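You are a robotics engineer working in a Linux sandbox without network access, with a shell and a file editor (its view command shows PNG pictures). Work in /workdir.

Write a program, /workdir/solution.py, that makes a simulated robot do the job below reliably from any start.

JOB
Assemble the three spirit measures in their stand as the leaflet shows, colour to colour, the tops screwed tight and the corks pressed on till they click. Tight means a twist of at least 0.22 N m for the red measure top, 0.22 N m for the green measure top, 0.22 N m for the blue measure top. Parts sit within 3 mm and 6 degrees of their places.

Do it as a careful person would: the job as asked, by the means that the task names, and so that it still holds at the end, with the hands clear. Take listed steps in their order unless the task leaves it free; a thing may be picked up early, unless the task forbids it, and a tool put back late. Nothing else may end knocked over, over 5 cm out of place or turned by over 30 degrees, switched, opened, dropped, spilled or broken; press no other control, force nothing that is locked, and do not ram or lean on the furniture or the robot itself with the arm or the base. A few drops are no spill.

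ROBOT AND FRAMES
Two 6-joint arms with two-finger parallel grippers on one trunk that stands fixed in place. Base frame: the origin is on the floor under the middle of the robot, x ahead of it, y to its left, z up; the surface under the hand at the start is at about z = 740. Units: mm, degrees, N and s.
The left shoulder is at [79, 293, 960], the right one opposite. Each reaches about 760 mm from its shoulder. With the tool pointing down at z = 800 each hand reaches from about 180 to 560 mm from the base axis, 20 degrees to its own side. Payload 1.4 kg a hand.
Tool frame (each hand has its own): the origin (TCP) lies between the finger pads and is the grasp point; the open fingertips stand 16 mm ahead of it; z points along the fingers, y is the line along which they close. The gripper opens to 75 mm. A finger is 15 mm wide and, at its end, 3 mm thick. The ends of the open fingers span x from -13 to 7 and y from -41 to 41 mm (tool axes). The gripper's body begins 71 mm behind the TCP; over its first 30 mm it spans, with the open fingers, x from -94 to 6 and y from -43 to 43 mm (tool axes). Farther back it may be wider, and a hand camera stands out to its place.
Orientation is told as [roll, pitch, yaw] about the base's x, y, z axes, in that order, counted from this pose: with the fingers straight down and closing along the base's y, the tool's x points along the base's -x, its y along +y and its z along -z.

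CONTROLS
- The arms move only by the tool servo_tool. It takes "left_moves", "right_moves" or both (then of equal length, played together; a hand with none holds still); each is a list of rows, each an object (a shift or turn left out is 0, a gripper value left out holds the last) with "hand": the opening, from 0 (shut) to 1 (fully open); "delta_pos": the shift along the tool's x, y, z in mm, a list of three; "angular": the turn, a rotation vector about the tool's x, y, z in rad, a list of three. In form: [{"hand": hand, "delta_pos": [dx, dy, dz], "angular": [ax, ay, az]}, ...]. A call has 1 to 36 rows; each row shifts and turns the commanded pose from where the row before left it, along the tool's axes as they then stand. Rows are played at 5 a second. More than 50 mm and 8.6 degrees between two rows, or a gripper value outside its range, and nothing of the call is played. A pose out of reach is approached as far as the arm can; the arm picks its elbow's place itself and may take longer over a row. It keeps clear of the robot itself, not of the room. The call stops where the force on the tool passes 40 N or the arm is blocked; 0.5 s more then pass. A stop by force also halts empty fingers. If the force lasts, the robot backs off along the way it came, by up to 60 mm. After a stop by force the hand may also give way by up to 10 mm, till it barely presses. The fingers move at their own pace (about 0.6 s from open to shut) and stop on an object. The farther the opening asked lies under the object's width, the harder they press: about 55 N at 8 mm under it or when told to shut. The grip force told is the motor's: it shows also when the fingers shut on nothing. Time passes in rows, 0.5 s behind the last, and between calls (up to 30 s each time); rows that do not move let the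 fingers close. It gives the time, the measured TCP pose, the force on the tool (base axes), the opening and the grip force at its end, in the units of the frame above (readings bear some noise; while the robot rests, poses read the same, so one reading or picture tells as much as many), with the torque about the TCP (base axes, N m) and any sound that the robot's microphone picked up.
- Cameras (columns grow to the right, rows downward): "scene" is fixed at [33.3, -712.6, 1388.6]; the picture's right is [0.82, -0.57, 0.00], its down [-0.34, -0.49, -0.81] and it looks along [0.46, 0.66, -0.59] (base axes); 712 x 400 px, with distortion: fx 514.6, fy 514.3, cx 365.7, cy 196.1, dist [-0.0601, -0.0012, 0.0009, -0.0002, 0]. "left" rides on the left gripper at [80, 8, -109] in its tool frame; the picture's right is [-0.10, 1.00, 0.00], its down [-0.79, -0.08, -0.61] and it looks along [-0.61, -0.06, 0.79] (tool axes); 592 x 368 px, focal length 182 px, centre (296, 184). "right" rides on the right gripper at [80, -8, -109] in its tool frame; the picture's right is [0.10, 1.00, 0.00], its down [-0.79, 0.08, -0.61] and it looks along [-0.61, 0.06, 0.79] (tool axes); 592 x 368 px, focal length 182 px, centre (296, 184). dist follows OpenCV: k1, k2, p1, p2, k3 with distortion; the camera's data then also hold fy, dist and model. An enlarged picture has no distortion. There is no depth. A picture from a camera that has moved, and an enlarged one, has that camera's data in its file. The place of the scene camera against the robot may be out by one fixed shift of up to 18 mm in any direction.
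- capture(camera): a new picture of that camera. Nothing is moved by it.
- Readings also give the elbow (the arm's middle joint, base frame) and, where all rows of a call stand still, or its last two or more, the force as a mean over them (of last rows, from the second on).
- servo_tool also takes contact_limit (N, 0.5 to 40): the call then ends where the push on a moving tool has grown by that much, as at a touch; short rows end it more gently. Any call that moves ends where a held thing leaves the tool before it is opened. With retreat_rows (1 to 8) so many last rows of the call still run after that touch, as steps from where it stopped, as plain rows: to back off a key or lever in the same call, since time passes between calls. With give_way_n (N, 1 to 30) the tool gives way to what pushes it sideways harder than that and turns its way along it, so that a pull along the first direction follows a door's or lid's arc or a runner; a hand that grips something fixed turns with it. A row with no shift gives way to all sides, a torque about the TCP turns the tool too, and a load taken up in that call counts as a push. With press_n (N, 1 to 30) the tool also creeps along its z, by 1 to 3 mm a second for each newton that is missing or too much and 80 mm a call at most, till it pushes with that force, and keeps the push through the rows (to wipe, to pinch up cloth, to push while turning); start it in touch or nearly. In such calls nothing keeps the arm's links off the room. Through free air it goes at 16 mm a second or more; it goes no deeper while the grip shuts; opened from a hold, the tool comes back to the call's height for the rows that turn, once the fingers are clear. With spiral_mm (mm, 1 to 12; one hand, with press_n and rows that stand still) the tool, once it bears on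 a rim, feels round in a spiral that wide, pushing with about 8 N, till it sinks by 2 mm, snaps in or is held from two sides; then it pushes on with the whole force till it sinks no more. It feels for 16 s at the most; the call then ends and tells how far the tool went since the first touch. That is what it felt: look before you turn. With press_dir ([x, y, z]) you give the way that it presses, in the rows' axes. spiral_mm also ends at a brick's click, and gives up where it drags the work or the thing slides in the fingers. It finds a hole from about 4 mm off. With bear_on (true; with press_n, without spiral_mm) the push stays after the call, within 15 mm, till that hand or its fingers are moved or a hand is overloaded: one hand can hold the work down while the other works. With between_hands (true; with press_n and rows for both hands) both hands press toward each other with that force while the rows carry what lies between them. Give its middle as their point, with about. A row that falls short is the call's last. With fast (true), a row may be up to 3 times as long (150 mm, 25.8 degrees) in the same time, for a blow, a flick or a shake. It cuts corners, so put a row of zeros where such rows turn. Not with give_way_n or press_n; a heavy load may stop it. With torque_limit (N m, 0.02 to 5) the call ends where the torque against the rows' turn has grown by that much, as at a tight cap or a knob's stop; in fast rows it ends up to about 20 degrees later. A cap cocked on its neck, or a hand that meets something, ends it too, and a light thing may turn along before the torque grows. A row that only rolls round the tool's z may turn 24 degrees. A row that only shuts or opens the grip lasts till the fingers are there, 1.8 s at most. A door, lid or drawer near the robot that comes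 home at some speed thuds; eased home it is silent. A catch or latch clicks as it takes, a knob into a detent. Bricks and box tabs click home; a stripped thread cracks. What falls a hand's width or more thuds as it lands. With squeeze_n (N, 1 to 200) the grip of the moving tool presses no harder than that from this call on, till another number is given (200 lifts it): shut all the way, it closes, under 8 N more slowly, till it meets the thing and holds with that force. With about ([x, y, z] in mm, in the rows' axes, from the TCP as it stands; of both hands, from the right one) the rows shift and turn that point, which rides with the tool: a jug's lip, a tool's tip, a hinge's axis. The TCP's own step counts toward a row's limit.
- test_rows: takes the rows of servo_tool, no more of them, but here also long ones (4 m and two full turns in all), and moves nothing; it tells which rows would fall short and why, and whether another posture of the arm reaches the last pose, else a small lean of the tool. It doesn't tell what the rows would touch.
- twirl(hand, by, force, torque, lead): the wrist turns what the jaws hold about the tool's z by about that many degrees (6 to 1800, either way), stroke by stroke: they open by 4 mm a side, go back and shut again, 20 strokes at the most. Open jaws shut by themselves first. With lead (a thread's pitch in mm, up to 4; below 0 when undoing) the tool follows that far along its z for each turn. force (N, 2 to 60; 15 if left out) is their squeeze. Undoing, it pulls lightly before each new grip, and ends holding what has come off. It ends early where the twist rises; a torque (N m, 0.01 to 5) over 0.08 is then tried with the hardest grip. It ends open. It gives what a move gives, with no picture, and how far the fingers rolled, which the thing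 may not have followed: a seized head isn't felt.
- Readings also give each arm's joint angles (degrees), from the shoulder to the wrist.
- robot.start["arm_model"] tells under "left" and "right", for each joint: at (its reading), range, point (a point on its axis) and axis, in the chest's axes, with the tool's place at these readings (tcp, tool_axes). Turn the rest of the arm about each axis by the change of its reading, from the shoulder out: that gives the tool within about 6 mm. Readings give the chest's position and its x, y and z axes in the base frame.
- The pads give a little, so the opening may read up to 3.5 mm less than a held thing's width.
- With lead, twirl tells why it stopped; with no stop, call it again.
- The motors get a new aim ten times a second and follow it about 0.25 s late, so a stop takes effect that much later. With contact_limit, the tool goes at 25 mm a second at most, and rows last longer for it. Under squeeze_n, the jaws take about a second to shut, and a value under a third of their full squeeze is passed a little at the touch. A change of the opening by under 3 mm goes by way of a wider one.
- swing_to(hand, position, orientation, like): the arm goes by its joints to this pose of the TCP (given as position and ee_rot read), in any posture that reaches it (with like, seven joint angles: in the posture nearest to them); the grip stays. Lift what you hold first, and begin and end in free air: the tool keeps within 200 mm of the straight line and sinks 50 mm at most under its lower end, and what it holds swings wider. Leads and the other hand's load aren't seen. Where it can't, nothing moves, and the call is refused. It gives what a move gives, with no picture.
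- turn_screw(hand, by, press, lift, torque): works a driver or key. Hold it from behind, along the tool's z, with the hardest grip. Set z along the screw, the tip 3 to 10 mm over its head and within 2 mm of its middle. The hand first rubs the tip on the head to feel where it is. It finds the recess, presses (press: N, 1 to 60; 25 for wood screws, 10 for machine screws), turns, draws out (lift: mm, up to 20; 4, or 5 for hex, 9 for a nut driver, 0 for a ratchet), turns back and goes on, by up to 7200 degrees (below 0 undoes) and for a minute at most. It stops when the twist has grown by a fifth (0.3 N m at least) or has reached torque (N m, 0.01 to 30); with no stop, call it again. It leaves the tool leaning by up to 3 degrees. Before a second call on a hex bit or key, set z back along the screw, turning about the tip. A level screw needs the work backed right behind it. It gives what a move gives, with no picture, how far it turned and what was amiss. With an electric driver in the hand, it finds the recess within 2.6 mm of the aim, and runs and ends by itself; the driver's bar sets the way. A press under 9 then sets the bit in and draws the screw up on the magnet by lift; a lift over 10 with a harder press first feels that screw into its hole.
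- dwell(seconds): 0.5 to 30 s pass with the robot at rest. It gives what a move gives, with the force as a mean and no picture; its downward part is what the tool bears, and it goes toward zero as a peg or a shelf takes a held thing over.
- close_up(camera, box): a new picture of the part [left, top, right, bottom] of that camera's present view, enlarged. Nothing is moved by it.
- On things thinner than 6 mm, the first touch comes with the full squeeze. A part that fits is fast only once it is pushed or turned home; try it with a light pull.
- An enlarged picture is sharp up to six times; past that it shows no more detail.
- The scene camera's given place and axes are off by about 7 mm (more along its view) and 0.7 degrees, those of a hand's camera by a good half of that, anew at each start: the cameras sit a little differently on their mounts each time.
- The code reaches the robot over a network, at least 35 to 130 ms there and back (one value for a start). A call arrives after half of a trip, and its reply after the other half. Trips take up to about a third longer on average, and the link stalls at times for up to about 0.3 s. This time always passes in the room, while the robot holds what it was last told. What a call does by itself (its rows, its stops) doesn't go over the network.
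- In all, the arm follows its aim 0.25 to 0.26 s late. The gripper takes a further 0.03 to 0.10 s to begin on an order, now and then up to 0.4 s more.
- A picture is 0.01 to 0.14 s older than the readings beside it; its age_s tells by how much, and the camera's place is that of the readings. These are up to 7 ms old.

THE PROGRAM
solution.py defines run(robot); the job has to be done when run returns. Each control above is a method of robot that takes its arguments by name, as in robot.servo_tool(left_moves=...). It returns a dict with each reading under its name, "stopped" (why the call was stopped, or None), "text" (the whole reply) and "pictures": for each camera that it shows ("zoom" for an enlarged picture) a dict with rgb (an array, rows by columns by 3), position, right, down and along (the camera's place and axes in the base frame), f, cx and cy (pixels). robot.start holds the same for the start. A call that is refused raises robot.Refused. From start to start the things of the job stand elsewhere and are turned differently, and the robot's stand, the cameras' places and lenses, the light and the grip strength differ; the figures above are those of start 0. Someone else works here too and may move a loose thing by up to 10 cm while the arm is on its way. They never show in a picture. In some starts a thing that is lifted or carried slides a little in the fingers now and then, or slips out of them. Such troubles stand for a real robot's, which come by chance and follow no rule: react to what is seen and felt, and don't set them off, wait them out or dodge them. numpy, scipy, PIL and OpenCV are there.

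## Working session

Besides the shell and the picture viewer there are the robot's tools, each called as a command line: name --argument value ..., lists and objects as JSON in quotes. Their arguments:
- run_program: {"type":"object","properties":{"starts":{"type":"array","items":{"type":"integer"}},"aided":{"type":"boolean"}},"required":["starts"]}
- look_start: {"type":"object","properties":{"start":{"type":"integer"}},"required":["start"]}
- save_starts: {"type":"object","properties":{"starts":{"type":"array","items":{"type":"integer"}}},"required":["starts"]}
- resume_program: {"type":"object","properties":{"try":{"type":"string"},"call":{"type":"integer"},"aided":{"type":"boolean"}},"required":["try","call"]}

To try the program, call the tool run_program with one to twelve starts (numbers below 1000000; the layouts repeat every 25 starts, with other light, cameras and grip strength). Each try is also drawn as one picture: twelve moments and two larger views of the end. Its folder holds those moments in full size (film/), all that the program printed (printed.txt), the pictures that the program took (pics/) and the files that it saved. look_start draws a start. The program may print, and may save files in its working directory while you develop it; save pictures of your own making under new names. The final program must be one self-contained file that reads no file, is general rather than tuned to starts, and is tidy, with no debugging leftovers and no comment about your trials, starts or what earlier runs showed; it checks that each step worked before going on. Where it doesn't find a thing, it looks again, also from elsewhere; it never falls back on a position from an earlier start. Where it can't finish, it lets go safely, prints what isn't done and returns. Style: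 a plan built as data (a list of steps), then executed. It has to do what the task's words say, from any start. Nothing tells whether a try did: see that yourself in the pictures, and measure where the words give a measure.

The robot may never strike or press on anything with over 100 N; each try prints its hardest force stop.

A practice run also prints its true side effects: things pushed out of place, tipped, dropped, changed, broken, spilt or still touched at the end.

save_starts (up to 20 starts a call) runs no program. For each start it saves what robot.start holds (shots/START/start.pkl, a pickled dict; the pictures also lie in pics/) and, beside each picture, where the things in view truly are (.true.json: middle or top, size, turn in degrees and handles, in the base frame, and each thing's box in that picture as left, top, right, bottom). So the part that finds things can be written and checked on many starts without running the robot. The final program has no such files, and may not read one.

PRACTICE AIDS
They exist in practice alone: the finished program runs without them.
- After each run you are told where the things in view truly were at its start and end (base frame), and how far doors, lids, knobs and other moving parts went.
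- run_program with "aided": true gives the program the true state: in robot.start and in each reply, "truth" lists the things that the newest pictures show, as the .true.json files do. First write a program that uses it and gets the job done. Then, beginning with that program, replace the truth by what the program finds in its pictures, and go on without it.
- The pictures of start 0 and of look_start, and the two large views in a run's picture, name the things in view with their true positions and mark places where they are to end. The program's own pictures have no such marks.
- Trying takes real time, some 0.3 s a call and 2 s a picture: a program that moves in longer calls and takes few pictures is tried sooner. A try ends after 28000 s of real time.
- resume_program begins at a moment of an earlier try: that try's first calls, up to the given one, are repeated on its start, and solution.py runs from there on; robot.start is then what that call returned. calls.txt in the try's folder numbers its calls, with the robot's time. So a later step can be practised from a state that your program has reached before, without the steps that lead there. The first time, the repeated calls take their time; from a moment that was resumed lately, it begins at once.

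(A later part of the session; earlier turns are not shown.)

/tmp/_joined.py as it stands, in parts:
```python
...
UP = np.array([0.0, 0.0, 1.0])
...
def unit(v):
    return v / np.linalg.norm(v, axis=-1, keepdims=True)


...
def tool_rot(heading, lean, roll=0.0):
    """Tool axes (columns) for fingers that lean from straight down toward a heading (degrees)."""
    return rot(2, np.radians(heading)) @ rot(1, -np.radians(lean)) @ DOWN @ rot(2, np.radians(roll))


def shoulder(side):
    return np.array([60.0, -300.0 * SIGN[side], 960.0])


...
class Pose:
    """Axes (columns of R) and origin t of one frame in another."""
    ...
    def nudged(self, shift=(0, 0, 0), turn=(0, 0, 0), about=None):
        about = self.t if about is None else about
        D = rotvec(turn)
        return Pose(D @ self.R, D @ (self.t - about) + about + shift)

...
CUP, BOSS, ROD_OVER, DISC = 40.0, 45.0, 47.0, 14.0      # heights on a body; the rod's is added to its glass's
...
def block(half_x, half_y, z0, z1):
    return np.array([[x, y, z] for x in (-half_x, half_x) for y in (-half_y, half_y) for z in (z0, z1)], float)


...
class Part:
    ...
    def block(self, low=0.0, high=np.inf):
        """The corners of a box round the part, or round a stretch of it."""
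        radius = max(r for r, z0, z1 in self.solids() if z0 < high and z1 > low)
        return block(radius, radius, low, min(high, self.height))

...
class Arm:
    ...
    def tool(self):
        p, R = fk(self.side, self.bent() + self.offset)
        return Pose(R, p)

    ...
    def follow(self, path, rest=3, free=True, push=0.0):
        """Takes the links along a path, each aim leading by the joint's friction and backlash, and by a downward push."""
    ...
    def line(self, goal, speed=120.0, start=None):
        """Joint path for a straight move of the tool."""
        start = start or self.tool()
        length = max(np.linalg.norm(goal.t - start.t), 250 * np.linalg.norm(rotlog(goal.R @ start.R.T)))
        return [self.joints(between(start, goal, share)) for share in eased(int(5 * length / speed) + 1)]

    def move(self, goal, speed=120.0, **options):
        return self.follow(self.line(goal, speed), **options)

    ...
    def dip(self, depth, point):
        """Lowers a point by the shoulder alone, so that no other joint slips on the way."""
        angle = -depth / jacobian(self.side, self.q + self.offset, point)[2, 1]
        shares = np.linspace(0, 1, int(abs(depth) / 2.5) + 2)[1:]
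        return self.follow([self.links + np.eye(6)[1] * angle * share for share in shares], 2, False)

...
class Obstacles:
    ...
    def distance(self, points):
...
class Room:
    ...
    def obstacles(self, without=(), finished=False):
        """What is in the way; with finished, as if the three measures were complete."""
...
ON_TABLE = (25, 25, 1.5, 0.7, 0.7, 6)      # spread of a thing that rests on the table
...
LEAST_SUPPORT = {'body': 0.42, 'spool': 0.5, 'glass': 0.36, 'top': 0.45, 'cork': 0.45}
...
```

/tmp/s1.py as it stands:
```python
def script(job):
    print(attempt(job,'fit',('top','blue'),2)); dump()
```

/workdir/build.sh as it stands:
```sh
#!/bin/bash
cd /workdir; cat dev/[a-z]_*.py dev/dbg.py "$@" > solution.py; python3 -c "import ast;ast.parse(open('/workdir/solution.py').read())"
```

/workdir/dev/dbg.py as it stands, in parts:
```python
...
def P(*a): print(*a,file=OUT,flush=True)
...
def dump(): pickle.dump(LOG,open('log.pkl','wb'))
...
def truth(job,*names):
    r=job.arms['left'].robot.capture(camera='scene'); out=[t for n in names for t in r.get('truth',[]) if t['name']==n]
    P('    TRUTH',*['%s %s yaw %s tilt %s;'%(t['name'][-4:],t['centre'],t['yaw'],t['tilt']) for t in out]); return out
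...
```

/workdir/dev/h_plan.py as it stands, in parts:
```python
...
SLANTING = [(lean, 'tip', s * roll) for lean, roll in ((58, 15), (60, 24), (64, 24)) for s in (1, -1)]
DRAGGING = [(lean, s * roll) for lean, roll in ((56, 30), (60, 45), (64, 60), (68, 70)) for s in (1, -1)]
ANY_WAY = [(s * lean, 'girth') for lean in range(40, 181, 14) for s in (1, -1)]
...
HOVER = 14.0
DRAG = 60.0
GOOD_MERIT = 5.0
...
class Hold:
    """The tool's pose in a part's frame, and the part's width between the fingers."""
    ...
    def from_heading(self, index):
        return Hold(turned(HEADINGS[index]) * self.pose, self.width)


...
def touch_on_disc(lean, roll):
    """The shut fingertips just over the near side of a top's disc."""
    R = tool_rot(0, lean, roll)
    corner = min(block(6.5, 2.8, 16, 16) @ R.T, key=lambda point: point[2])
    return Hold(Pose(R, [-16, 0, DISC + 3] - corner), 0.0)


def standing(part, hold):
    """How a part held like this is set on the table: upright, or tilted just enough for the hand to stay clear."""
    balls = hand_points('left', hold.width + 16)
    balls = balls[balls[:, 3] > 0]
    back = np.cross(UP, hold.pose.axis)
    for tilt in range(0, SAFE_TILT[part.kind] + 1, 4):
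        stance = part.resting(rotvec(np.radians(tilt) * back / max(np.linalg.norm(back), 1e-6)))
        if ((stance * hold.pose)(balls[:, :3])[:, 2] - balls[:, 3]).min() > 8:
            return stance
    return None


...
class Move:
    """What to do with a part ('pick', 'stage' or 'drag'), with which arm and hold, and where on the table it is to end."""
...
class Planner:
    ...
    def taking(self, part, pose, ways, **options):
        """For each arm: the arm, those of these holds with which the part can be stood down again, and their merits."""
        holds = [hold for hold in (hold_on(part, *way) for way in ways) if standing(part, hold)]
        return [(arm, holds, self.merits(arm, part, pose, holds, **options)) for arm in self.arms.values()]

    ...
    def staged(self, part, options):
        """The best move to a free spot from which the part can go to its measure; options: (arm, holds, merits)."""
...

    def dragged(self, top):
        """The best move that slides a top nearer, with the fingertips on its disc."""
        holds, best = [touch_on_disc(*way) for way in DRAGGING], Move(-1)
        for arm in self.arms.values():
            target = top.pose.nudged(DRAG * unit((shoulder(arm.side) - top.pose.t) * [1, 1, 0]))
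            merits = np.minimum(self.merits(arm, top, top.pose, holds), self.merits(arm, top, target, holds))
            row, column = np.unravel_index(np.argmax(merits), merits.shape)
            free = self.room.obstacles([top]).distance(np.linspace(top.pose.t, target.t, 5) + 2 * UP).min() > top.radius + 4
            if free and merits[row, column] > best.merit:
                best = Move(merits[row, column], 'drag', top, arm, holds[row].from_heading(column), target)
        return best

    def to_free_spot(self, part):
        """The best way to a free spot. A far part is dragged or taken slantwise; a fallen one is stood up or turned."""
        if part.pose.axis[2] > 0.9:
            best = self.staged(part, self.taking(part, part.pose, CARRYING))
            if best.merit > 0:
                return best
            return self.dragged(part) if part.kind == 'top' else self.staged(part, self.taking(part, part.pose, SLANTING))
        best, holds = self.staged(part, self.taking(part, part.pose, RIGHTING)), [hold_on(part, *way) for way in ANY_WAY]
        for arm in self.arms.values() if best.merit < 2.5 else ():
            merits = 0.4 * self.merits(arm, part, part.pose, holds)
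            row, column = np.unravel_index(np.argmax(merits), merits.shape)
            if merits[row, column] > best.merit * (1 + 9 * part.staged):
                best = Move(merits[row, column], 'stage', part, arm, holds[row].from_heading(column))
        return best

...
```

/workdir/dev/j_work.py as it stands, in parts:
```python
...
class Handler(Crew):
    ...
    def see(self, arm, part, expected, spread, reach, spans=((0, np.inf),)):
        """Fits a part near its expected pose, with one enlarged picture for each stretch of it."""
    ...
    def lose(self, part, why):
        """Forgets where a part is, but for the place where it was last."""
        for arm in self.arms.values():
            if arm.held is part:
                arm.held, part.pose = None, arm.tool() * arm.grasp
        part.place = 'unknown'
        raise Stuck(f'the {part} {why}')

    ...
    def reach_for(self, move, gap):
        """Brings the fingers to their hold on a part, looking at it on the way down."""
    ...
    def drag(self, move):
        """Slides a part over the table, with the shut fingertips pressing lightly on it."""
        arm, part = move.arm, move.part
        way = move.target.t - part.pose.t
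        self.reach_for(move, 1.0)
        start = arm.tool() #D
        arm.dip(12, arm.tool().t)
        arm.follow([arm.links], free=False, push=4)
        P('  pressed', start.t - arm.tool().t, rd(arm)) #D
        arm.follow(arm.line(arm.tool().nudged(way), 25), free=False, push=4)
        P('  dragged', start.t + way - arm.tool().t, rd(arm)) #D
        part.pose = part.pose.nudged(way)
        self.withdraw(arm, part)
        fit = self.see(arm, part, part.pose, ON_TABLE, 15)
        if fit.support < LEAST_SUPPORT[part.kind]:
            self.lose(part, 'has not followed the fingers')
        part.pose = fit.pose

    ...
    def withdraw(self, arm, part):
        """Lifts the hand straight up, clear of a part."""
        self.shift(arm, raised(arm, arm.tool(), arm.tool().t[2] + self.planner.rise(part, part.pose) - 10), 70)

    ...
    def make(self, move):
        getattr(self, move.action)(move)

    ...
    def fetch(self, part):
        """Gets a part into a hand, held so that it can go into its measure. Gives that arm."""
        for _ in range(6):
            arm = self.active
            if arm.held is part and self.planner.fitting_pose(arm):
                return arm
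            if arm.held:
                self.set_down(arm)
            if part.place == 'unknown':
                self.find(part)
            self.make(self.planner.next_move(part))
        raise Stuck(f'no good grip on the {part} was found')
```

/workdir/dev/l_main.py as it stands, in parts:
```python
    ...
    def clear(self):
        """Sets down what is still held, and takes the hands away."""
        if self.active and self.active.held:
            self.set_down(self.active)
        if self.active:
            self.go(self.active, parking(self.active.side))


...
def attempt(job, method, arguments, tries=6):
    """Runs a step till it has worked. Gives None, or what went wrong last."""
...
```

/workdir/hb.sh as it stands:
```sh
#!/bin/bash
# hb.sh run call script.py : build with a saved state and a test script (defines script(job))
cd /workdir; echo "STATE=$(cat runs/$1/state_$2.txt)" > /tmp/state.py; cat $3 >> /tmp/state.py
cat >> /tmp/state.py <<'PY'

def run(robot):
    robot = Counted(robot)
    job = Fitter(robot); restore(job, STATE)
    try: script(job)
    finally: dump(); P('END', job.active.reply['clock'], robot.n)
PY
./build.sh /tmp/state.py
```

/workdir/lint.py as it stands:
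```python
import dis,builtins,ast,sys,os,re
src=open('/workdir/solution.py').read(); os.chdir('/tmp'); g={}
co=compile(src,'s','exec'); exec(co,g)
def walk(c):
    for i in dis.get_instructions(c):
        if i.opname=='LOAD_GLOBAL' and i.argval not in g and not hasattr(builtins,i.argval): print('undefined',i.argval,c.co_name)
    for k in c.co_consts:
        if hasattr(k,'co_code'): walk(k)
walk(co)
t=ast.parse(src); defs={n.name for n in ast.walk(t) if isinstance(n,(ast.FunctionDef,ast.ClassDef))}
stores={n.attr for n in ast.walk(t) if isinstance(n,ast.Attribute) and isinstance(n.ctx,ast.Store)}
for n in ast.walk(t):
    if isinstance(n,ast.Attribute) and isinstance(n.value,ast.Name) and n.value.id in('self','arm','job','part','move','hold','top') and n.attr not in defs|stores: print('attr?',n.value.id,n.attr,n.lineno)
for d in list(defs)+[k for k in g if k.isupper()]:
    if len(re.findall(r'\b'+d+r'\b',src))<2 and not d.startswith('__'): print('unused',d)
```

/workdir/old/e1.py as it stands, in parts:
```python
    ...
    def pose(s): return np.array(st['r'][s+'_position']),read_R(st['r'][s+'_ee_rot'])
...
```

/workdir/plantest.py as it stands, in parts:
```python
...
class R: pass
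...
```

```bash
cd /workdir; python3 - <<'EOF'
def sub(f,a,b):
    s=open('dev/'+f).read(); assert s.count(a)==1,(f,a,s.count(a)); open('dev/'+f,'w').write(s.replace(a,b))
sub('h_plan.py','''    """The shut fingertips just over the near side of a top's disc."""''','''    """The shut fingertips just over a top's disc, with their straight edge beside its spout."""''')
sub('h_plan.py',"Pose(R, [-16, 0, DISC + 3] - corner)","Pose(R, [-4, -13.5 * np.sign(R[1, 0]), DISC + 3] - corner)")
sub('h_plan.py',"DRAG = 60.0","DRAG = 36.0")
sub('h_plan.py',"((56, 30), (60, 45), (64, 60), (68, 70))","((58, 45), (62, 60), (66, 70), (69, 80))")
sub('j_work.py',"push=4)\n        P('  pressed'","push=2)\n        P('  pressed'")
sub('j_work.py',"free=False, push=4)","free=False, push=2)")
sub('j_work.py','''        part.pose = part.pose.nudged(way)
        self.withdraw(arm, part)
        fit = self.see(arm, part, part.pose, ON_TABLE, 15)
        if fit.support < LEAST_SUPPORT[part.kind]:
            self.lose(part, 'has not followed the fingers')
''','''        part.pose = part.pose.nudged(way / 2)
        self.withdraw(arm, part)
        fit = self.see(arm, part, part.pose, ON_TABLE, 0.7 * DRAG)
        if fit.support < LEAST_SUPPORT[part.kind]:
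            self.lose(part, 'is not seen where it was slid to')
        part.failed.pop()
''')
sub('j_work.py',"for _ in range(6):\n            arm = self.active","for _ in range(10):\n            arm = self.active")
sub('h_plan.py','''            if best.merit > 0:
                return best
            return self.dragged(part) if part.kind == 'top' else self.staged(part, self.taking(part, part.pose, SLANTING))
''','''            far = min(np.linalg.norm((part.pose.t - shoulder(side))[:2]) for side in self.arms) > 690
            if far and best.merit < 2:
                other = self.dragged(part) if part.kind == 'top' else self.staged(part, self.taking(part, part.pose, SLANTING))
                return other if other.merit > best.merit else best
            return best
''')
EOF
./build.sh; python3 plantest.py 6; ./hb.sh 020_start6 817 /tmp/s1.py
```

```text
6 y-36 rbL46:9 gbL40:13 bbR22:15 rsL28:14 gsL40:13 *bsL10:14 bsR22:14 rgL28:15 ggR34:14 bgR34:15 rtR40:13 [l35 82] gtR34:13 [r40 82] ~btR66:8 *btR57:4 btR28:14 [r30 82] rcR40:13 gcR34:14 bcR28:15 11s
```

resume_program --try "020_start6" --call 817

```text
start 6: the program ran to its end; ended at 1645 s after 204 calls; force stops 0; side effects: none; picture: runs/023_start6/film.png
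truly, at the start (base frame, mm): red measure body middle [703.0, 183.0, 781.0], turned 121.0 degrees; valve spool middle [311.0, -116.0, 750.0], turned -18.0 degrees; short sight glass middle [558.0, 249.0, 758.0], turned 56.0 degrees; green measure body middle [481.0, 400.0, 788.0], turned -131.0 degrees; valve spool middle [340.0, -8.0, 750.0], turned -35.0 degrees; medium sight glass middle [434.0, 42.0, 764.0], turned -86.0 degrees; blue measure body middle [303.0, 132.0, 797.0], turned 157.0 degrees; valve spool middle [410.0, 265.0, 750.0], turned -17.0 degrees; tall sight glass middle [409.0, 168.0, 774.0], turned -41.0 degrees; red measure top middle [456.0, -466.0, 757.0], turned 67.0 degrees; red collared cork middle [358.0, -420.0, 754.0], turned -35.0 degrees; green measure top middle [431.0, -167.0, 757.0], turned -131.0 degrees; green collared cork middle [548.0, -285.0, 754.0], turned -16.0 degrees; blue measure top middle [787.0, -454.0, 757.0], turned 109.0 degrees; blue collared cork middle [349.0, -62.0, 754.0], turned 81.0 degrees
truly, at the end (base frame, mm): red measure body middle [549.0, 56.0, 789.0], turned 90.0 degrees; valve spool middle [550.0, -135.0, 803.0], turned -40.0 degrees; short sight glass middle [550.0, 56.0, 806.0], turned 35.0 degrees; green measure body middle [550.0, -40.0, 796.0], turned -91.0 degrees; valve spool middle [550.0, 56.0, 803.0], turned -5.0 degrees; medium sight glass middle [550.0, -40.0, 812.0], turned -129.0 degrees; blue measure body middle [549.0, -135.0, 805.0], turned 89.0 degrees; valve spool middle [550.0, -40.0, 803.0], turned -47.0 degrees; tall sight glass middle [550.0, -135.0, 822.0], turned -79.0 degrees; red measure top middle [456.0, -466.0, 757.0], turned 67.0 degrees; red collared cork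 middle [358.0, -420.0, 754.0], turned -35.0 degrees; green measure top middle [550.0, -40.0, 854.0], turned -146.0 degrees; green collared cork middle [548.0, -285.0, 754.0], turned -16.0 degrees; blue measure top middle [549.0, -135.0, 877.0], turned 134.0 degrees; blue collared cork middle [349.0, -62.0, 754.0], turned 81.0 degrees; leaflet middle [794.0, -120.0, 873.0], turned -99.0 degrees
None
```

```bash
cd /workdir; head -90 runs/023_start6/out.txt | cut -c1-180
```

```text
CHECKPOINT 817 fit ('top', 'blue') trims 0
PICK blue top right merit 8.0 [ 795.29 -447.69  735.82] lean 66 drag 1326.4
   see blue top sup 0.88 232 [ 1.68  1.22 -2.2 ] [-0.18  0.18  0.05]
  off [  3.26   0.   -44.19]
   see blue top sup 0.80 263 [-0.17 -2.61 -0.28] [-0.08 -0.    0.04]
  off [-0.09 -2.93 -9.26]
   see blue top sup 0.78 249 [-0.09 -0.74  0.02] [-0.05  0.03  0.01]
  off [ 0.06 -2.74  1.83]
  pressed [ 0.9  -0.18  4.35] lag [ 0.14  1.01 -0.28  2.82 -0.02  0.18] F [-3.0, 0.8, 1.7] T [-0.06, -0.03, 0.0] gap 0.0 gf 37.1  
  dragged [ 5.7  -0.94 17.61] lag [ 0.06 -1.68  0.62  0.87  0.    0.29] F [5.2, -1.0, -2.4] T [-0.03, 0.0, -0.02] gap 0.0 gf 37.8  
   see blue top sup 0.81 199 [10.38 -1.2   0.19] [ 0.07 -0.01 -0.05]
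PICK blue top right merit 8.2 [ 789.43 -447.48  733.55] lean 66 drag 1355.0
   see blue top sup 0.88 240 [-0.02 -0.56 -0.24] [ 0.02  0.06 -0.03]
  off [  0.69   0.09 -46.13]
   see blue top sup 0.82 259 [ 0.24  0.07 -0.32] [ 0.01 -0.03  0.  ]
  off [ 1.47  0.05 -9.97]
   see blue top sup 0.78 238 [ 0.29  0.97 -0.05] [ 0.05  0.01 -0.03]
  off [1.   0.7  2.89]
  pressed [ 0.72 -0.14  2.93] lag [ 0.02  0.71  0.04  2.78 -0.07  0.21] F [0.0, 0.3, 0.5] T [-0.04, -0.07, 0.0] gap 0.0 gf 37.9  
  dragged [ 6.33 -1.22 16.52] lag [ 0.45 -1.95  1.02  0.38 -0.03  0.32] F [5.2, -1.5, -2.3] T [-0.02, 0.02, -0.04] gap 0.0 gf 37.4  
   see blue top sup 0.80 199 [10.56 -2.11  0.39] [-0.08  0.02  0.06]
PICK blue top right merit 8.9 [ 782.86 -445.55  733.34] lean 62 drag 1377.2
   see blue top sup 0.87 242 [ 0.22 -0.53  0.28] [-0.03 -0.07  0.04]
  off [  0.33  -1.16 -46.17]
   see blue top sup 0.81 263 [ 0.21  0.15 -0.34] [ 0.05  0.03 -0.03]
  off [ 2.27  2.66 -9.81]
   see blue top sup 0.79 241 [0.46 0.71 0.05] [ 0.   -0.07  0.02]
  off [2.39 2.76 2.85]
   see blue top sup 0.81 261 [-0.62 -0.38 -0.77] [-0.01  0.1  -0.02]
  off [-0.47 -0.15 -0.71]
  pressed [ 0.9  -0.18  4.88] lag [ 0.17  0.86 -0.13  2.58  0.29  0.38] F [-0.5, -0.3, 1.2] T [0.0, -0.03, -0.03] gap 0.0 gf 37.3  
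  dragged [ 6.25 -1.   16.96] lag [ 0.09 -1.97  1.1   0.54  0.25  0.4 ] F [4.4, -2.3, -1.3] T [0.0, 0.02, 0.04] gap 0.0 gf 37.6  
   see blue top sup 0.81 200 [12.09 -1.97  1.18] [ 0.03 -0.1   0.02]
PICK blue top right merit 10.4 [ 777.57 -444.01  733.73] lean 62 drag 1401.0
   see blue top sup 0.88 240 [ 0.45  2.   -0.1 ] [-0.3   0.29  0.06]
  off [  1.62  -2.23 -40.23]
   see blue top sup 0.82 258 [-0.01 -2.04 -0.39] [-0.09  0.03  0.05]
  off [ -0.5   -0.22 -14.34]
   see blue top sup 0.82 255 [-0.1  -0.15  0.01] [ 0.03  0.02 -0.03]
  off [-0.59 -0.31 -1.64]
  pressed [ 1.93 -0.47  6.27] lag [ 0.14  0.64 -0.03  2.33  0.27 -0.44] F [0.3, -0.3, 1.2] T [0.01, -0.04, 0.0] gap 0.0 gf 37.3  
  dragged [ 7.03 -3.24 18.38] lag [-0.32 -2.16  1.41 -0.21 -0.17 -0.53] F [5.4, -1.4, -2.6] T [-0.02, 0.02, -0.06] gap 0.0 gf 37.2  
   see blue top sup 0.80 189 [16.84 -3.97 -0.3 ] [-0.01 -0.02  0.03]
PICK blue top right merit 10.5 [ 777.1  -444.63  732.95] lean 62 drag 1425.3
   see blue top sup 0.87 239 [ 0.06 -0.28  0.68] [ 0.05 -0.01 -0.03]
  off [ -0.12   1.16 -47.44]
   see blue top sup 0.83 257 [ 0.34  0.64 -0.63] [ 0.01  0.06 -0.04]
  off [  0.29   0.51 -11.3 ]
   see blue top sup 0.83 254 [0.39 0.42 0.17] [-0.07 -0.03  0.08]
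  off [1.58 0.28 1.74]
  pressed [ 1.17 -0.28  4.5 ] lag [ 0.03  0.71 -0.02  2.47  0.09 -0.42] F [3.3, -0.4, 0.6] T [0.0, 0.01, 0.01] gap 0.0 gf 37.7  
  dragged [ 7.16 -1.96 16.44] lag [-0.27 -1.95  1.3  -0.27 -0.08 -0.59] F [5.9, -0.3, -1.6] T [-0.04, 0.07, -0.03] gap 0.0 gf 37.6  
   see blue top sup 0.83 191 [11.25 -3.63 -0.13] [-0.03  0.01  0.02]
PICK blue top right merit 10.7 [ 771.49 -443.92  733.04] lean 62 drag 1448.7
   see blue top sup 0.85 246 [0.33 0.26 0.54] [ 0.08 -0.05 -0.03]
  off [  0.25  -0.05 -45.93]
   see blue top sup 0.83 261 [ 0.46  0.68 -0.45] [-0.03 -0.01  0.02]
  off [ 0.86  0.14 -9.54]
   see blue top sup 0.85 254 [-0.02  0.38 -0.03] [ 0.06 -0.01 -0.04]
  off [1.13 0.65 1.99]
  pressed [ 0.96 -0.27  3.87] lag [ 0.05  0.5   0.22  2.52  0.25 -0.58] F [2.4, -0.2, 0.5] T [0.0, -0.04, 0.0] gap 0.0 gf 37.6  
  dragged [ 7.28 -2.34 17.05] lag [-0.47 -2.14  1.31 -0.13 -0.62 -1.08] F [5.4, -1.3, -2.0] T [-0.01, 0.05, -0.04] gap 0.0 gf 36.9  
   see blue top sup 0.82 191 [15.8  -4.27 -0.1 ] [-0.04 -0.03  0.06]
PICK blue top right merit 10.6 [ 770.42 -443.29  733.  ] lean 62 drag 1472.2
   see blue top sup 0.87 246 [0.18 0.54 0.28] [ 0.1  -0.   -0.07]
  off [ -1.04   0.25 -46.31]
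   see blue top sup 0.82 266 [ 0.16 -0.36 -0.15] [-0.07  0.03  0.03]
  off [  0.76  -0.09 -11.58]
   see blue top sup 0.83 256 [0.25 0.51 0.1 ] [-0.03 -0.    0.02]
  off [1.15 0.22 1.07]
  pressed [ 0.59 -0.17  3.48] lag [ 0.03  0.5   0.34  2.45  0.21 -0.52] F [1.6, -0.3, 1.8] T [-0.01, -0.01, -0.01] gap 0.0 gf 37.1  
  dragged [ 6.35 -1.62 15.72] lag [-0.32 -2.32  1.48  0.37 -0.13 -0.76] F [4.7, -1.0, -1.4] T [0.03, 0.06, -0.04] gap 0.0 gf 37.2  
   see blue top sup 0.82 191 [16.59 -3.95 -0.  ] [-0.01 -0.03  0.04]
PICK blue top right merit 10.6 [ 769.95 -442.98  733.23] lean 62 drag 1492.1
   see blue top sup 0.87 245 [0.5  0.43 0.16] [-0.01 -0.    0.01]
  off [  1.85   0.34 -44.94]
   see blue top sup 0.82 262 [-0.06  0.07 -0.19] [ 0.    0.06 -0.04]
  off [ -0.34  -0.2  -10.45]
   see blue top sup 0.82 264 [0.07 0.03 0.13] [ 0.04  0.04 -0.05]
  off [ 0.73 -0.46  0.41]
  pressed [ 0.89 -0.25  3.99] lag [ 0.07  0.62  0.2   2.55  0.35 -0.46] F [-1.7, 0.7, 2.5] T [-0.02, -0.05, 0.02] gap 0.0 gf 37.2  
  dragged [ 7.2  -3.01 16.57] lag [-0.48 -2.01  0.98  0.49 -0.39 -0.99] F [4.5, -1.3, -2.8] T [0.04, 0.0, -0.04] gap 0.0 gf 37.5  
   see blue top sup 0.82 191 [15.5  -3.82 -0.29] [-0.04 -0.09  0.13]
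PICK blue top right merit 10.6 [ 768.31 -442.73  733.04] lean 62 drag 1512.0
   see blue top sup 0.87 246 [0.25 0.01 0.66] [ 0.09  0.03 -0.08]
  off [  0.59   0.23 -44.84]
   see blue top sup 0.83 266 [ 0.37  0.77 -0.59] [ 0.    0.01 -0.01]
  off [ 1.    0.4  -9.97]
   see blue top sup 0.83 255 [-0.08 -0.12  0.22] [-0.07  0.01  0.04]
  off [1.85 0.05 2.64]
```

```bash
cd /workdir; grep "PICK\|TROUBLE\|gripped\|SET" runs/023_start6/out.txt | tail -9; python3 - <<'EOF'
def sub(f,a,b):
    s=open('dev/'+f).read(); assert s.count(a)==1,(f,a,s.count(a)); open('dev/'+f,'w').write(s.replace(a,b))
sub('h_plan.py','''    """The shut fingertips just over a top's disc, with their straight edge beside its spout."""
    R = tool_rot(0, lean, roll)
    corner = min(block(6.5, 2.8, 16, 16) @ R.T, key=lambda point: point[2])
    return Hold(Pose(R, [-4, -13.5 * np.sign(R[1, 0]), DISC + 3] - corner), 0.0)
''','''    """The corner of the upper finger's pad just over a top's disc; the lower finger hangs down beside the disc."""
    R, gap = tool_rot(0, lean, roll), 13.0
    corner = R @ [7, gap / 2 * np.sign(R[2, 1]), 16]
    return Hold(Pose(R, [-12, -11.5 * np.sign(R[1, 0]), DISC + 3] - corner), gap)
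''')
sub('h_plan.py',"((58, 45), (62, 60), (66, 70), (69, 80))","((55, 35), (58, 40), (60, 45), (63, 48))")
sub('j_work.py',"self.reach_for(move, 1.0)","self.reach_for(move, move.hold.width)")
EOF
./build.sh; python3 plantest.py 6;  cat > /tmp/s1.py <<'EOF'
def script(job):
    p=job.room.parts['top','blue']
    for _ in range(3): job.make(job.planner.dragged(p))
EOF
./hb.sh 020_start6 817 /tmp/s1.py
```

```text
PICK blue top right merit 10.6 [ 770.42 -443.29  733.  ] lean 62 drag 1472.2
PICK blue top right merit 10.6 [ 769.95 -442.98  733.23] lean 62 drag 1492.1
PICK blue top right merit 10.6 [ 768.31 -442.73  733.04] lean 62 drag 1512.0
PICK blue top right merit 3.4 [ 759.22 -441.18  733.36] lean 57 stage 1535.6
  gripped 15.0 30.1 [ 0.61 -0.06  1.45]
SET DOWN blue top [ 418.82 -260.16  741.49] [0.07 0.01 1.  ] 1558.0
TROUBLE no good grip on the blue top was found 1579.1
PICK blue top right merit 13.2 [ 414.84 -258.9   734.51] lean 28 pick 1585.6
  gripped 42.0 30.4 [-0.58 -0.   -0.81]
6 y-36 rbL46:9 gbL40:13 bbR22:15 rsL28:14 gsL40:13 *bsL10:14 bsR22:14 rgL28:15 ggR34:14 bgR34:15 rtR40:13 [l35 82] gtR34:13 [r40 82] ~btR60:7 *btR57:4 btR28:14 [r30 82] rcR40:13 gcR34:14 bcR28:15 12s
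```

resume_program --try "020_start6" --call 817

```text
start 6: the program ran to its end; ended at 1401 s after 45 calls; force stops 0; side effects: none; picture: runs/024_start6/film.png
truly, at the start (base frame, mm): red measure body middle [703.0, 183.0, 781.0], turned 121.0 degrees; valve spool middle [311.0, -116.0, 750.0], turned -18.0 degrees; short sight glass middle [558.0, 249.0, 758.0], turned 56.0 degrees; green measure body middle [481.0, 400.0, 788.0], turned -131.0 degrees; valve spool middle [340.0, -8.0, 750.0], turned -35.0 degrees; medium sight glass middle [434.0, 42.0, 764.0], turned -86.0 degrees; blue measure body middle [303.0, 132.0, 797.0], turned 157.0 degrees; valve spool middle [410.0, 265.0, 750.0], turned -17.0 degrees; tall sight glass middle [409.0, 168.0, 774.0], turned -41.0 degrees; red measure top middle [456.0, -466.0, 757.0], turned 67.0 degrees; red collared cork middle [358.0, -420.0, 754.0], turned -35.0 degrees; green measure top middle [431.0, -167.0, 757.0], turned -131.0 degrees; green collared cork middle [548.0, -285.0, 754.0], turned -16.0 degrees; blue measure top middle [787.0, -454.0, 757.0], turned 109.0 degrees; blue collared cork middle [349.0, -62.0, 754.0], turned 81.0 degrees
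truly, at the end (base frame, mm): red measure body middle [549.0, 56.0, 789.0], turned 90.0 degrees; valve spool middle [549.0, -134.0, 803.0], turned -39.0 degrees; short sight glass middle [550.0, 56.0, 806.0], turned 35.0 degrees; green measure body middle [550.0, -40.0, 796.0], turned -91.0 degrees; valve spool middle [550.0, 56.0, 803.0], turned -5.0 degrees; medium sight glass middle [550.0, -40.0, 812.0], turned -129.0 degrees; blue measure body middle [549.0, -134.0, 805.0], turned 90.0 degrees; valve spool middle [550.0, -40.0, 803.0], turned -47.0 degrees; tall sight glass middle [550.0, -135.0, 822.0], turned -78.0 degrees; red measure top middle [456.0, -466.0, 757.0], turned 67.0 degrees; red collared cork middle [358.0, -420.0, 754.0], turned -35.0 degrees; green measure top middle [550.0, -40.0, 854.0], turned -146.0 degrees; green collared cork middle [548.0, -285.0, 754.0], turned -16.0 degrees; blue measure top middle [783.0, -453.0, 757.0], turned 110.0 degrees; blue collared cork middle [349.0, -62.0, 754.0], turned 81.0 degrees; leaflet middle [794.0, -120.0, 873.0], turned -99.0 degrees
```

```bash
cd /workdir; head -60 runs/024_start6/out.txt | cut -c1-180
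```

```text
PICK blue top right merit 4.1 [ 795.29 -447.69  735.82] lean 63 drag 1326.4
   see blue top sup 0.84 240 [ 1.84  2.74 -2.3 ] [-0.19  0.15  0.05]
  off [  3.45  -0.8  -44.33]
   see blue top sup 0.82 274 [-0.41 -3.97 -0.16] [-0.04 -0.01  0.03]
  off [-0.03 -4.68 -9.91]
   see blue top sup 0.85 219 [ 0.   -0.75 -0.06] [ 0.02 -0.12  0.03]
  off [-0.74 -1.84  1.26]
  pressed [ 1.43 -0.    4.5 ] lag [ 0.1   1.17 -0.68  2.75 -0.14  0.02] F [2.2, -0.1, 0.1] T [0.03, 0.01, 0.0] gap 13.3 gf 0.1  
  dragged [1.76 0.71 6.63] lag [-0.3  -1.16  0.84  1.48  0.07  0.11] F [5.6, -1.0, -2.3] T [-0.02, 0.05, -0.03] gap 12.9 gf 0.1  
   see blue top sup 0.82 199 [13.85 -3.02  0.1 ] [-0.06  0.08 -0.  ]
PICK blue top right merit 4.1 [ 792.92 -449.15  733.4 ] lean 63 drag 1354.1
   see blue top sup 0.83 244 [ 0.56 -0.36  0.31] [ 0.   -0.01  0.  ]
  off [  1.29  -0.01 -46.38]
   see blue top sup 0.79 259 [ 0.34  1.31 -0.34] [ 0.04  0.01 -0.02]
  off [  2.59   0.52 -10.05]
   see blue top sup 0.84 211 [ 0.1  -0.32 -0.21] [ 0.1  -0.09 -0.02]
  off [ 2.13 -0.55  2.29]
  pressed [ 0.72 -0.18  2.6 ] lag [0.1  0.81 0.05 2.46 0.34 0.08] F [0.4, -0.1, 0.7] T [-0.02, -0.07, 0.01] gap 13.3 gf 0.1  
  dragged [ 1.88 -1.57  5.98] lag [-0.35 -1.33  0.87  1.42 -0.18 -0.15] F [6.2, -0.8, -1.5] T [0.01, -0.01, -0.07] gap 12.9 gf 0.1  
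   see blue top sup 0.80 197 [15.46 -3.85  0.5 ] [-0.19  0.03  0.09]
PICK blue top right merit 4.8 [ 791.75 -448.78  733.65] lean 60 drag 1377.2
   see blue top sup 0.84 244 [ 0.48  0.8  -0.01] [ 0.09  0.06 -0.06]
  off [  1.82   1.26 -44.69]
   see blue top sup 0.80 274 [ 0.11 -0.38 -0.53] [ 0.02  0.   -0.01]
  off [ 1.84 -1.93 -6.63]
   see blue top sup 0.85 218 [ 0.38 -0.17  0.07] [-0.04 -0.08  0.04]
  off [ 1.06 -0.59  2.2 ]
  pressed [ 1.4  -0.28  4.89] lag [ 0.07  1.11 -0.49  2.79 -0.01  0.11] F [3.7, -0.9, 1.1] T [0.0, -0.01, -0.01] gap 13.3 gf 0.8  
  dragged [ 2.39 -0.44  7.68] lag [ 0.08 -1.28  0.75  1.86  0.21  0.12] F [5.7, -1.0, -1.3] T [0.03, -0.02, -0.02] gap 12.9 gf 0.2  
   see blue top sup 0.82 197 [16.61 -3.8   0.53] [-0.09  0.05  0.03]
END 1400.4 862
```

```bash
cd /workdir; cat > /tmp/s1.py <<'EOF'
def script(job):
    global touch_on_disc, DRAGGING
    p=job.room.parts['top','blue']; arm=job.arms['right']
    DRAGGING=[(l,s*r) for l,r in ((62,60),(66,70),(69,80),(71,85)) for s in (1,-1)]
    for ahead,push in ((4,1),(6,3),(6,0)):
        def touch_on_disc(lean, roll):
            R = tool_rot(0, lean, roll)
            corner = min(block(6.5, 2.8, 16, 16) @ R.T, key=lambda point: point[2])
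            return Hold(Pose(R, [ahead, -13.5 * np.sign(R[1, 0]), DISC + 3] - corner), 1.0)
        move=job.planner.dragged(p)
        if move.merit<=0: P('none',ahead); continue
        way = move.target.t - p.pose.t
        job.reach_for(move, 1.0); truth(job,'blue measure top')
        start=arm.tool(); arm.dip(10, arm.tool().t); arm.follow([arm.links], free=False, push=push); truth(job,'blue measure top')
        s2=arm.tool()
        for k in range(1,7):
            arm.follow(arm.line(s2.nudged(way*k/6), 25), free=False, push=push); P(arm.tool().t-start.t); truth(job,'blue measure top')
        p.pose=p.pose.nudged(way/2); job.withdraw(arm,p); truth(job,'blue measure top')
        p.pose=job.see(arm,p,p.pose,ON_TABLE,25).pose; p.failed.clear()
EOF
./hb.sh 020_start6 817 /tmp/s1.py
```

```text
(no output)
```

resume_program --try "020_start6" --call 817 --aided true

```text
start 6: the program ran to its end; ended at 1430 s after 88 calls; force stops 0; side effects: none; picture: runs/025_start6/film.png
truly, at the start (base frame, mm): red measure body middle [703.0, 183.0, 781.0], turned 121.0 degrees; valve spool middle [311.0, -116.0, 750.0], turned -18.0 degrees; short sight glass middle [558.0, 249.0, 758.0], turned 56.0 degrees; green measure body middle [481.0, 400.0, 788.0], turned -131.0 degrees; valve spool middle [340.0, -8.0, 750.0], turned -35.0 degrees; medium sight glass middle [434.0, 42.0, 764.0], turned -86.0 degrees; blue measure body middle [303.0, 132.0, 797.0], turned 157.0 degrees; valve spool middle [410.0, 265.0, 750.0], turned -17.0 degrees; tall sight glass middle [409.0, 168.0, 774.0], turned -41.0 degrees; red measure top middle [456.0, -466.0, 757.0], turned 67.0 degrees; red collared cork middle [358.0, -420.0, 754.0], turned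 -35.0 degrees; green measure top middle [431.0, -167.0, 757.0], turned -131.0 degrees; green collared cork middle [548.0, -285.0, 754.0], turned -16.0 degrees; blue measure top middle [787.0, -454.0, 757.0], turned 109.0 degrees; blue collared cork middle [349.0, -62.0, 754.0], turned 81.0 degrees
truly, at the end (base frame, mm): red measure body middle [549.0, 56.0, 789.0], turned 90.0 degrees; valve spool middle [549.0, -134.0, 803.0], turned -39.0 degrees; short sight glass middle [550.0, 56.0, 806.0], turned 35.0 degrees; green measure body middle [550.0, -40.0, 796.0], turned -91.0 degrees; valve spool middle [550.0, 56.0, 803.0], turned -5.0 degrees; medium sight glass middle [550.0, -40.0, 812.0], turned -129.0 degrees; blue measure body middle [549.0, -134.0, 805.0], turned 90.0 degrees; valve spool middle [550.0, -40.0, 803.0], turned -47.0 degrees; tall sight glass middle [550.0, -135.0, 822.0], turned -78.0 degrees; red measure top middle [456.0, -466.0, 757.0], turned 67.0 degrees; red collared cork middle [358.0, -420.0, 754.0], turned -35.0 degrees; green measure top middle [550.0, -40.0, 854.0], turned -146.0 degrees; green collared cork middle [548.0, -285.0, 754.0], turned -16.0 degrees; blue measure top middle [777.0, -451.0, 757.0], turned 113.0 degrees; blue collared cork middle [349.0, -62.0, 754.0], turned 81.0 degrees; leaflet middle [794.0, -120.0, 873.0], turned -99.0 degrees
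```

```bash
cd /workdir; head -90 runs/025_start6/out.txt | cut -c1-150 | grep -v "see blue"
```

```text
PICK blue top right merit 4.3 [ 795.29 -447.69  735.82] lean 66 drag 1326.4
  off [  3.1    0.26 -46.18]
  off [ 0.99 -4.03 -8.29]
  off [ 0.99 -2.62  2.59]
  off [-0.37  0.51 -0.91]
    TRUTH  top [787.0, -454.0, 757.0] yaw 109.0 tilt 0;
    TRUTH  top [787.0, -454.0, 757.0] yaw 109.0 tilt 0;
[-6.92  1.3  -3.85]
    TRUTH  top [786.0, -454.0, 757.0] yaw 110.0 tilt 0;
[-12.52   2.35  -3.87]
    TRUTH  top [785.0, -453.0, 757.0] yaw 110.0 tilt 0;
[-17.1    3.21  -3.91]
    TRUTH  top [784.0, -453.0, 757.0] yaw 111.0 tilt 0;
[-27.06   5.25 -10.63]
    TRUTH  top [783.0, -453.0, 757.0] yaw 111.0 tilt 0;
[-34.73   7.16 -17.04]
    TRUTH  top [783.0, -453.0, 757.0] yaw 111.0 tilt 0;
[-40.95   8.33 -17.02]
    TRUTH  top [783.0, -453.0, 757.0] yaw 111.0 tilt 0;
    TRUTH  top [783.0, -453.0, 757.0] yaw 111.0 tilt 0;
PICK blue top right merit 4.7 [ 792.17 -448.33  733.37] lean 66 drag 1364.4
  off [  1.42  -1.93 -45.64]
  off [ 1.4  -1.05 -8.89]
  off [ 1.27 -0.64  3.08]
    TRUTH  top [783.0, -453.0, 757.0] yaw 111.0 tilt 0;
    TRUTH  top [783.0, -453.0, 757.0] yaw 111.0 tilt 0;
[-7.33  1.38 -4.59]
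    TRUTH  top [783.0, -453.0, 757.0] yaw 111.0 tilt 0;
[-12.93   2.44  -4.34]
    TRUTH  top [781.0, -452.0, 757.0] yaw 112.0 tilt 0;
[-18.46   3.53  -4.39]
    TRUTH  top [780.0, -452.0, 757.0] yaw 112.0 tilt 0;
[-31.45   7.54 -17.3 ]
    TRUTH  top [780.0, -452.0, 757.0] yaw 112.0 tilt 0;
[-36.66   7.69 -17.28]
    TRUTH  top [780.0, -452.0, 757.0] yaw 112.0 tilt 0;
[-41.69   8.63 -17.52]
    TRUTH  top [780.0, -452.0, 757.0] yaw 112.0 tilt 0;
    TRUTH  top [780.0, -452.0, 757.0] yaw 112.0 tilt 0;
PICK blue top right merit 6.6 [ 788.62 -448.32  733.48] lean 66 drag 1397.5
  off [  0.92  -1.   -46.31]
  off [  1.32  -0.36 -10.47]
  off [1.33 0.01 1.42]
    TRUTH  top [780.0, -452.0, 757.0] yaw 112.0 tilt 0;
    TRUTH  top [780.0, -452.0, 757.0] yaw 112.0 tilt 0;
[-6.85  1.3  -1.84]
    TRUTH  top [779.0, -452.0, 757.0] yaw 112.0 tilt 0;
[-12.45   2.36  -1.61]
    TRUTH  top [778.0, -452.0, 757.0] yaw 113.0 tilt 0;
[-18.38   3.79  -1.84]
    TRUTH  top [777.0, -451.0, 757.0] yaw 113.0 tilt 0;
[-23.48   4.75  -2.88]
    TRUTH  top [777.0, -451.0, 757.0] yaw 113.0 tilt 0;
[-29.15   5.83  -2.09]
    TRUTH  top [777.0, -451.0, 757.0] yaw 113.0 tilt 0;
[-35.08   7.08  -2.14]
    TRUTH  top [777.0, -451.0, 757.0] yaw 113.0 tilt 0;
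    TRUTH  top [777.0, -451.0, 757.0] yaw 113.0 tilt 0;
END 1429.5 905
```

```bash
cd /workdir; python3 - <<'EOF'
def sub(f,a,b):
    s=open('dev/'+f).read(); assert s.count(a)==1,(f,a,s.count(a)); open('dev/'+f,'w').write(s.replace(a,b))
s=open('dev/h_plan.py').read()
a=s.index("def touch_on_disc"); b=s.index("def standing(")
s=s[:a]+'''def touch_on_disc(ahead, lean, roll):
    """The shut fingertips just over a top's disc, so far ahead of its middle, with their straight edge beside the spout."""
    R = tool_rot(0, lean, roll)
    corner = min(block(6.5, 2.8, 16, 16) @ R.T, key=lambda point: point[2])
    return Hold(Pose(R, [ahead, -13.5 * np.sign(R[1, 0]), DISC + 3] - corner), 1.0)


'''+s[b:]
a=s.index("    def dragged"); b=s.index("    def to_free_spot")
s=s[:a]+'''    def dragged(self, top):
        """The best stroke of the fingertips over a top's disc, which draws it a little nearer; long strokes count more."""
        best = Move(-1)
        for arm, ahead in itertools.product(self.arms.values(), (-4, 4, 12)):
            holds = [touch_on_disc(ahead, *way) for way in DRAGGING]
            target = top.pose.nudged((20 + ahead) * unit((shoulder(arm.side) - top.pose.t) * [1, 1, 0]))
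            merits = np.minimum(self.merits(arm, top, top.pose, holds), self.merits(arm, top, target, holds))
            row, column = np.unravel_index(np.argmax(merits), merits.shape)
            score = min(merits[row, column], 3 + ahead / 8)
            if score > best.merit and self.room.obstacles([top]).distance(target(2 * UP)) > top.radius:
                best = Move(score, 'drag', top, arm, holds[row].from_heading(column), target)
        return best

'''+s[b:]
open('dev/h_plan.py','w').write(s)
sub('h_plan.py',"((55, 35), (58, 40), (60, 45), (63, 48))","((58, 45), (62, 60), (66, 70), (69, 80))")
sub('h_plan.py',"DRAG = 36.0\n","")
sub('j_work.py',"ON_TABLE, 0.7 * DRAG)","ON_TABLE, 22)")
sub('j_work.py',"arm.tool().nudged(way), 25)","arm.tool().nudged(way), 6)")
EOF
./build.sh; python3 lint.py; python3 plantest.py 6; cat > /tmp/s1.py <<'EOF'
def script(job):
    print(attempt(job,'fit',('top','blue'),3)); dump()
EOF
./hb.sh 020_start6 817 /tmp/s1.py
```

```text
undefined STATE run
undefined STATE run
6 y-36 rbL46:9 gbL40:13 bbR22:15 rsL28:14 gsL40:13 *bsL10:14 bsR22:14 rgL28:15 ggR34:14 bgR34:15 rtR40:13 [l35 82] gtR34:13 [r40 82] ~btR66:4 *btR57:4 btR28:14 [r30 82] rcR40:13 gcR34:14 bcR28:15 12s
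```

resume_program --try "020_start6" --call 817

```text
start 6: the program ran to its end; ended at 2183 s after 457 calls; force stops 0; side effects: none; picture: runs/026_start6/film.png
truly, at the start (base frame, mm): red measure body middle [703.0, 183.0, 781.0], turned 121.0 degrees; valve spool middle [311.0, -116.0, 750.0], turned -18.0 degrees; short sight glass middle [558.0, 249.0, 758.0], turned 56.0 degrees; green measure body middle [481.0, 400.0, 788.0], turned -131.0 degrees; valve spool middle [340.0, -8.0, 750.0], turned -35.0 degrees; medium sight glass middle [434.0, 42.0, 764.0], turned -86.0 degrees; blue measure body middle [303.0, 132.0, 797.0], turned 157.0 degrees; valve spool middle [410.0, 265.0, 750.0], turned -17.0 degrees; tall sight glass middle [409.0, 168.0, 774.0], turned -41.0 degrees; red measure top middle [456.0, -466.0, 757.0], turned 67.0 degrees; red collared cork middle [358.0, -420.0, 754.0], turned -35.0 degrees; green measure top middle [431.0, -167.0, 757.0], turned -131.0 degrees; green collared cork middle [548.0, -285.0, 754.0], turned -16.0 degrees; blue measure top middle [787.0, -454.0, 757.0], turned 109.0 degrees; blue collared cork middle [349.0, -62.0, 754.0], turned 81.0 degrees
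truly, at the end (base frame, mm): red measure body middle [549.0, 56.0, 789.0], turned 90.0 degrees; valve spool middle [549.0, -134.0, 803.0], turned -39.0 degrees; short sight glass middle [550.0, 56.0, 806.0], turned 35.0 degrees; green measure body middle [550.0, -40.0, 796.0], turned -91.0 degrees; valve spool middle [550.0, 56.0, 803.0], turned -5.0 degrees; medium sight glass middle [550.0, -40.0, 812.0], turned -129.0 degrees; blue measure body middle [549.0, -134.0, 805.0], turned 90.0 degrees; valve spool middle [550.0, -40.0, 803.0], turned -47.0 degrees; tall sight glass middle [550.0, -135.0, 822.0], turned -78.0 degrees; red measure top middle [456.0, -466.0, 757.0], turned 67.0 degrees; red collared cork middle [358.0, -420.0, 754.0], turned -35.0 degrees; green measure top middle [550.0, -40.0, 854.0], turned -146.0 degrees; green collared cork middle [548.0, -285.0, 754.0], turned -16.0 degrees; blue measure top middle [757.0, -451.0, 757.0], turned 119.0 degrees; blue collared cork middle [349.0, -62.0, 754.0], turned 81.0 degrees; leaflet middle [794.0, -120.0, 873.0], turned -99.0 degrees
no good grip on the blue top was found
```

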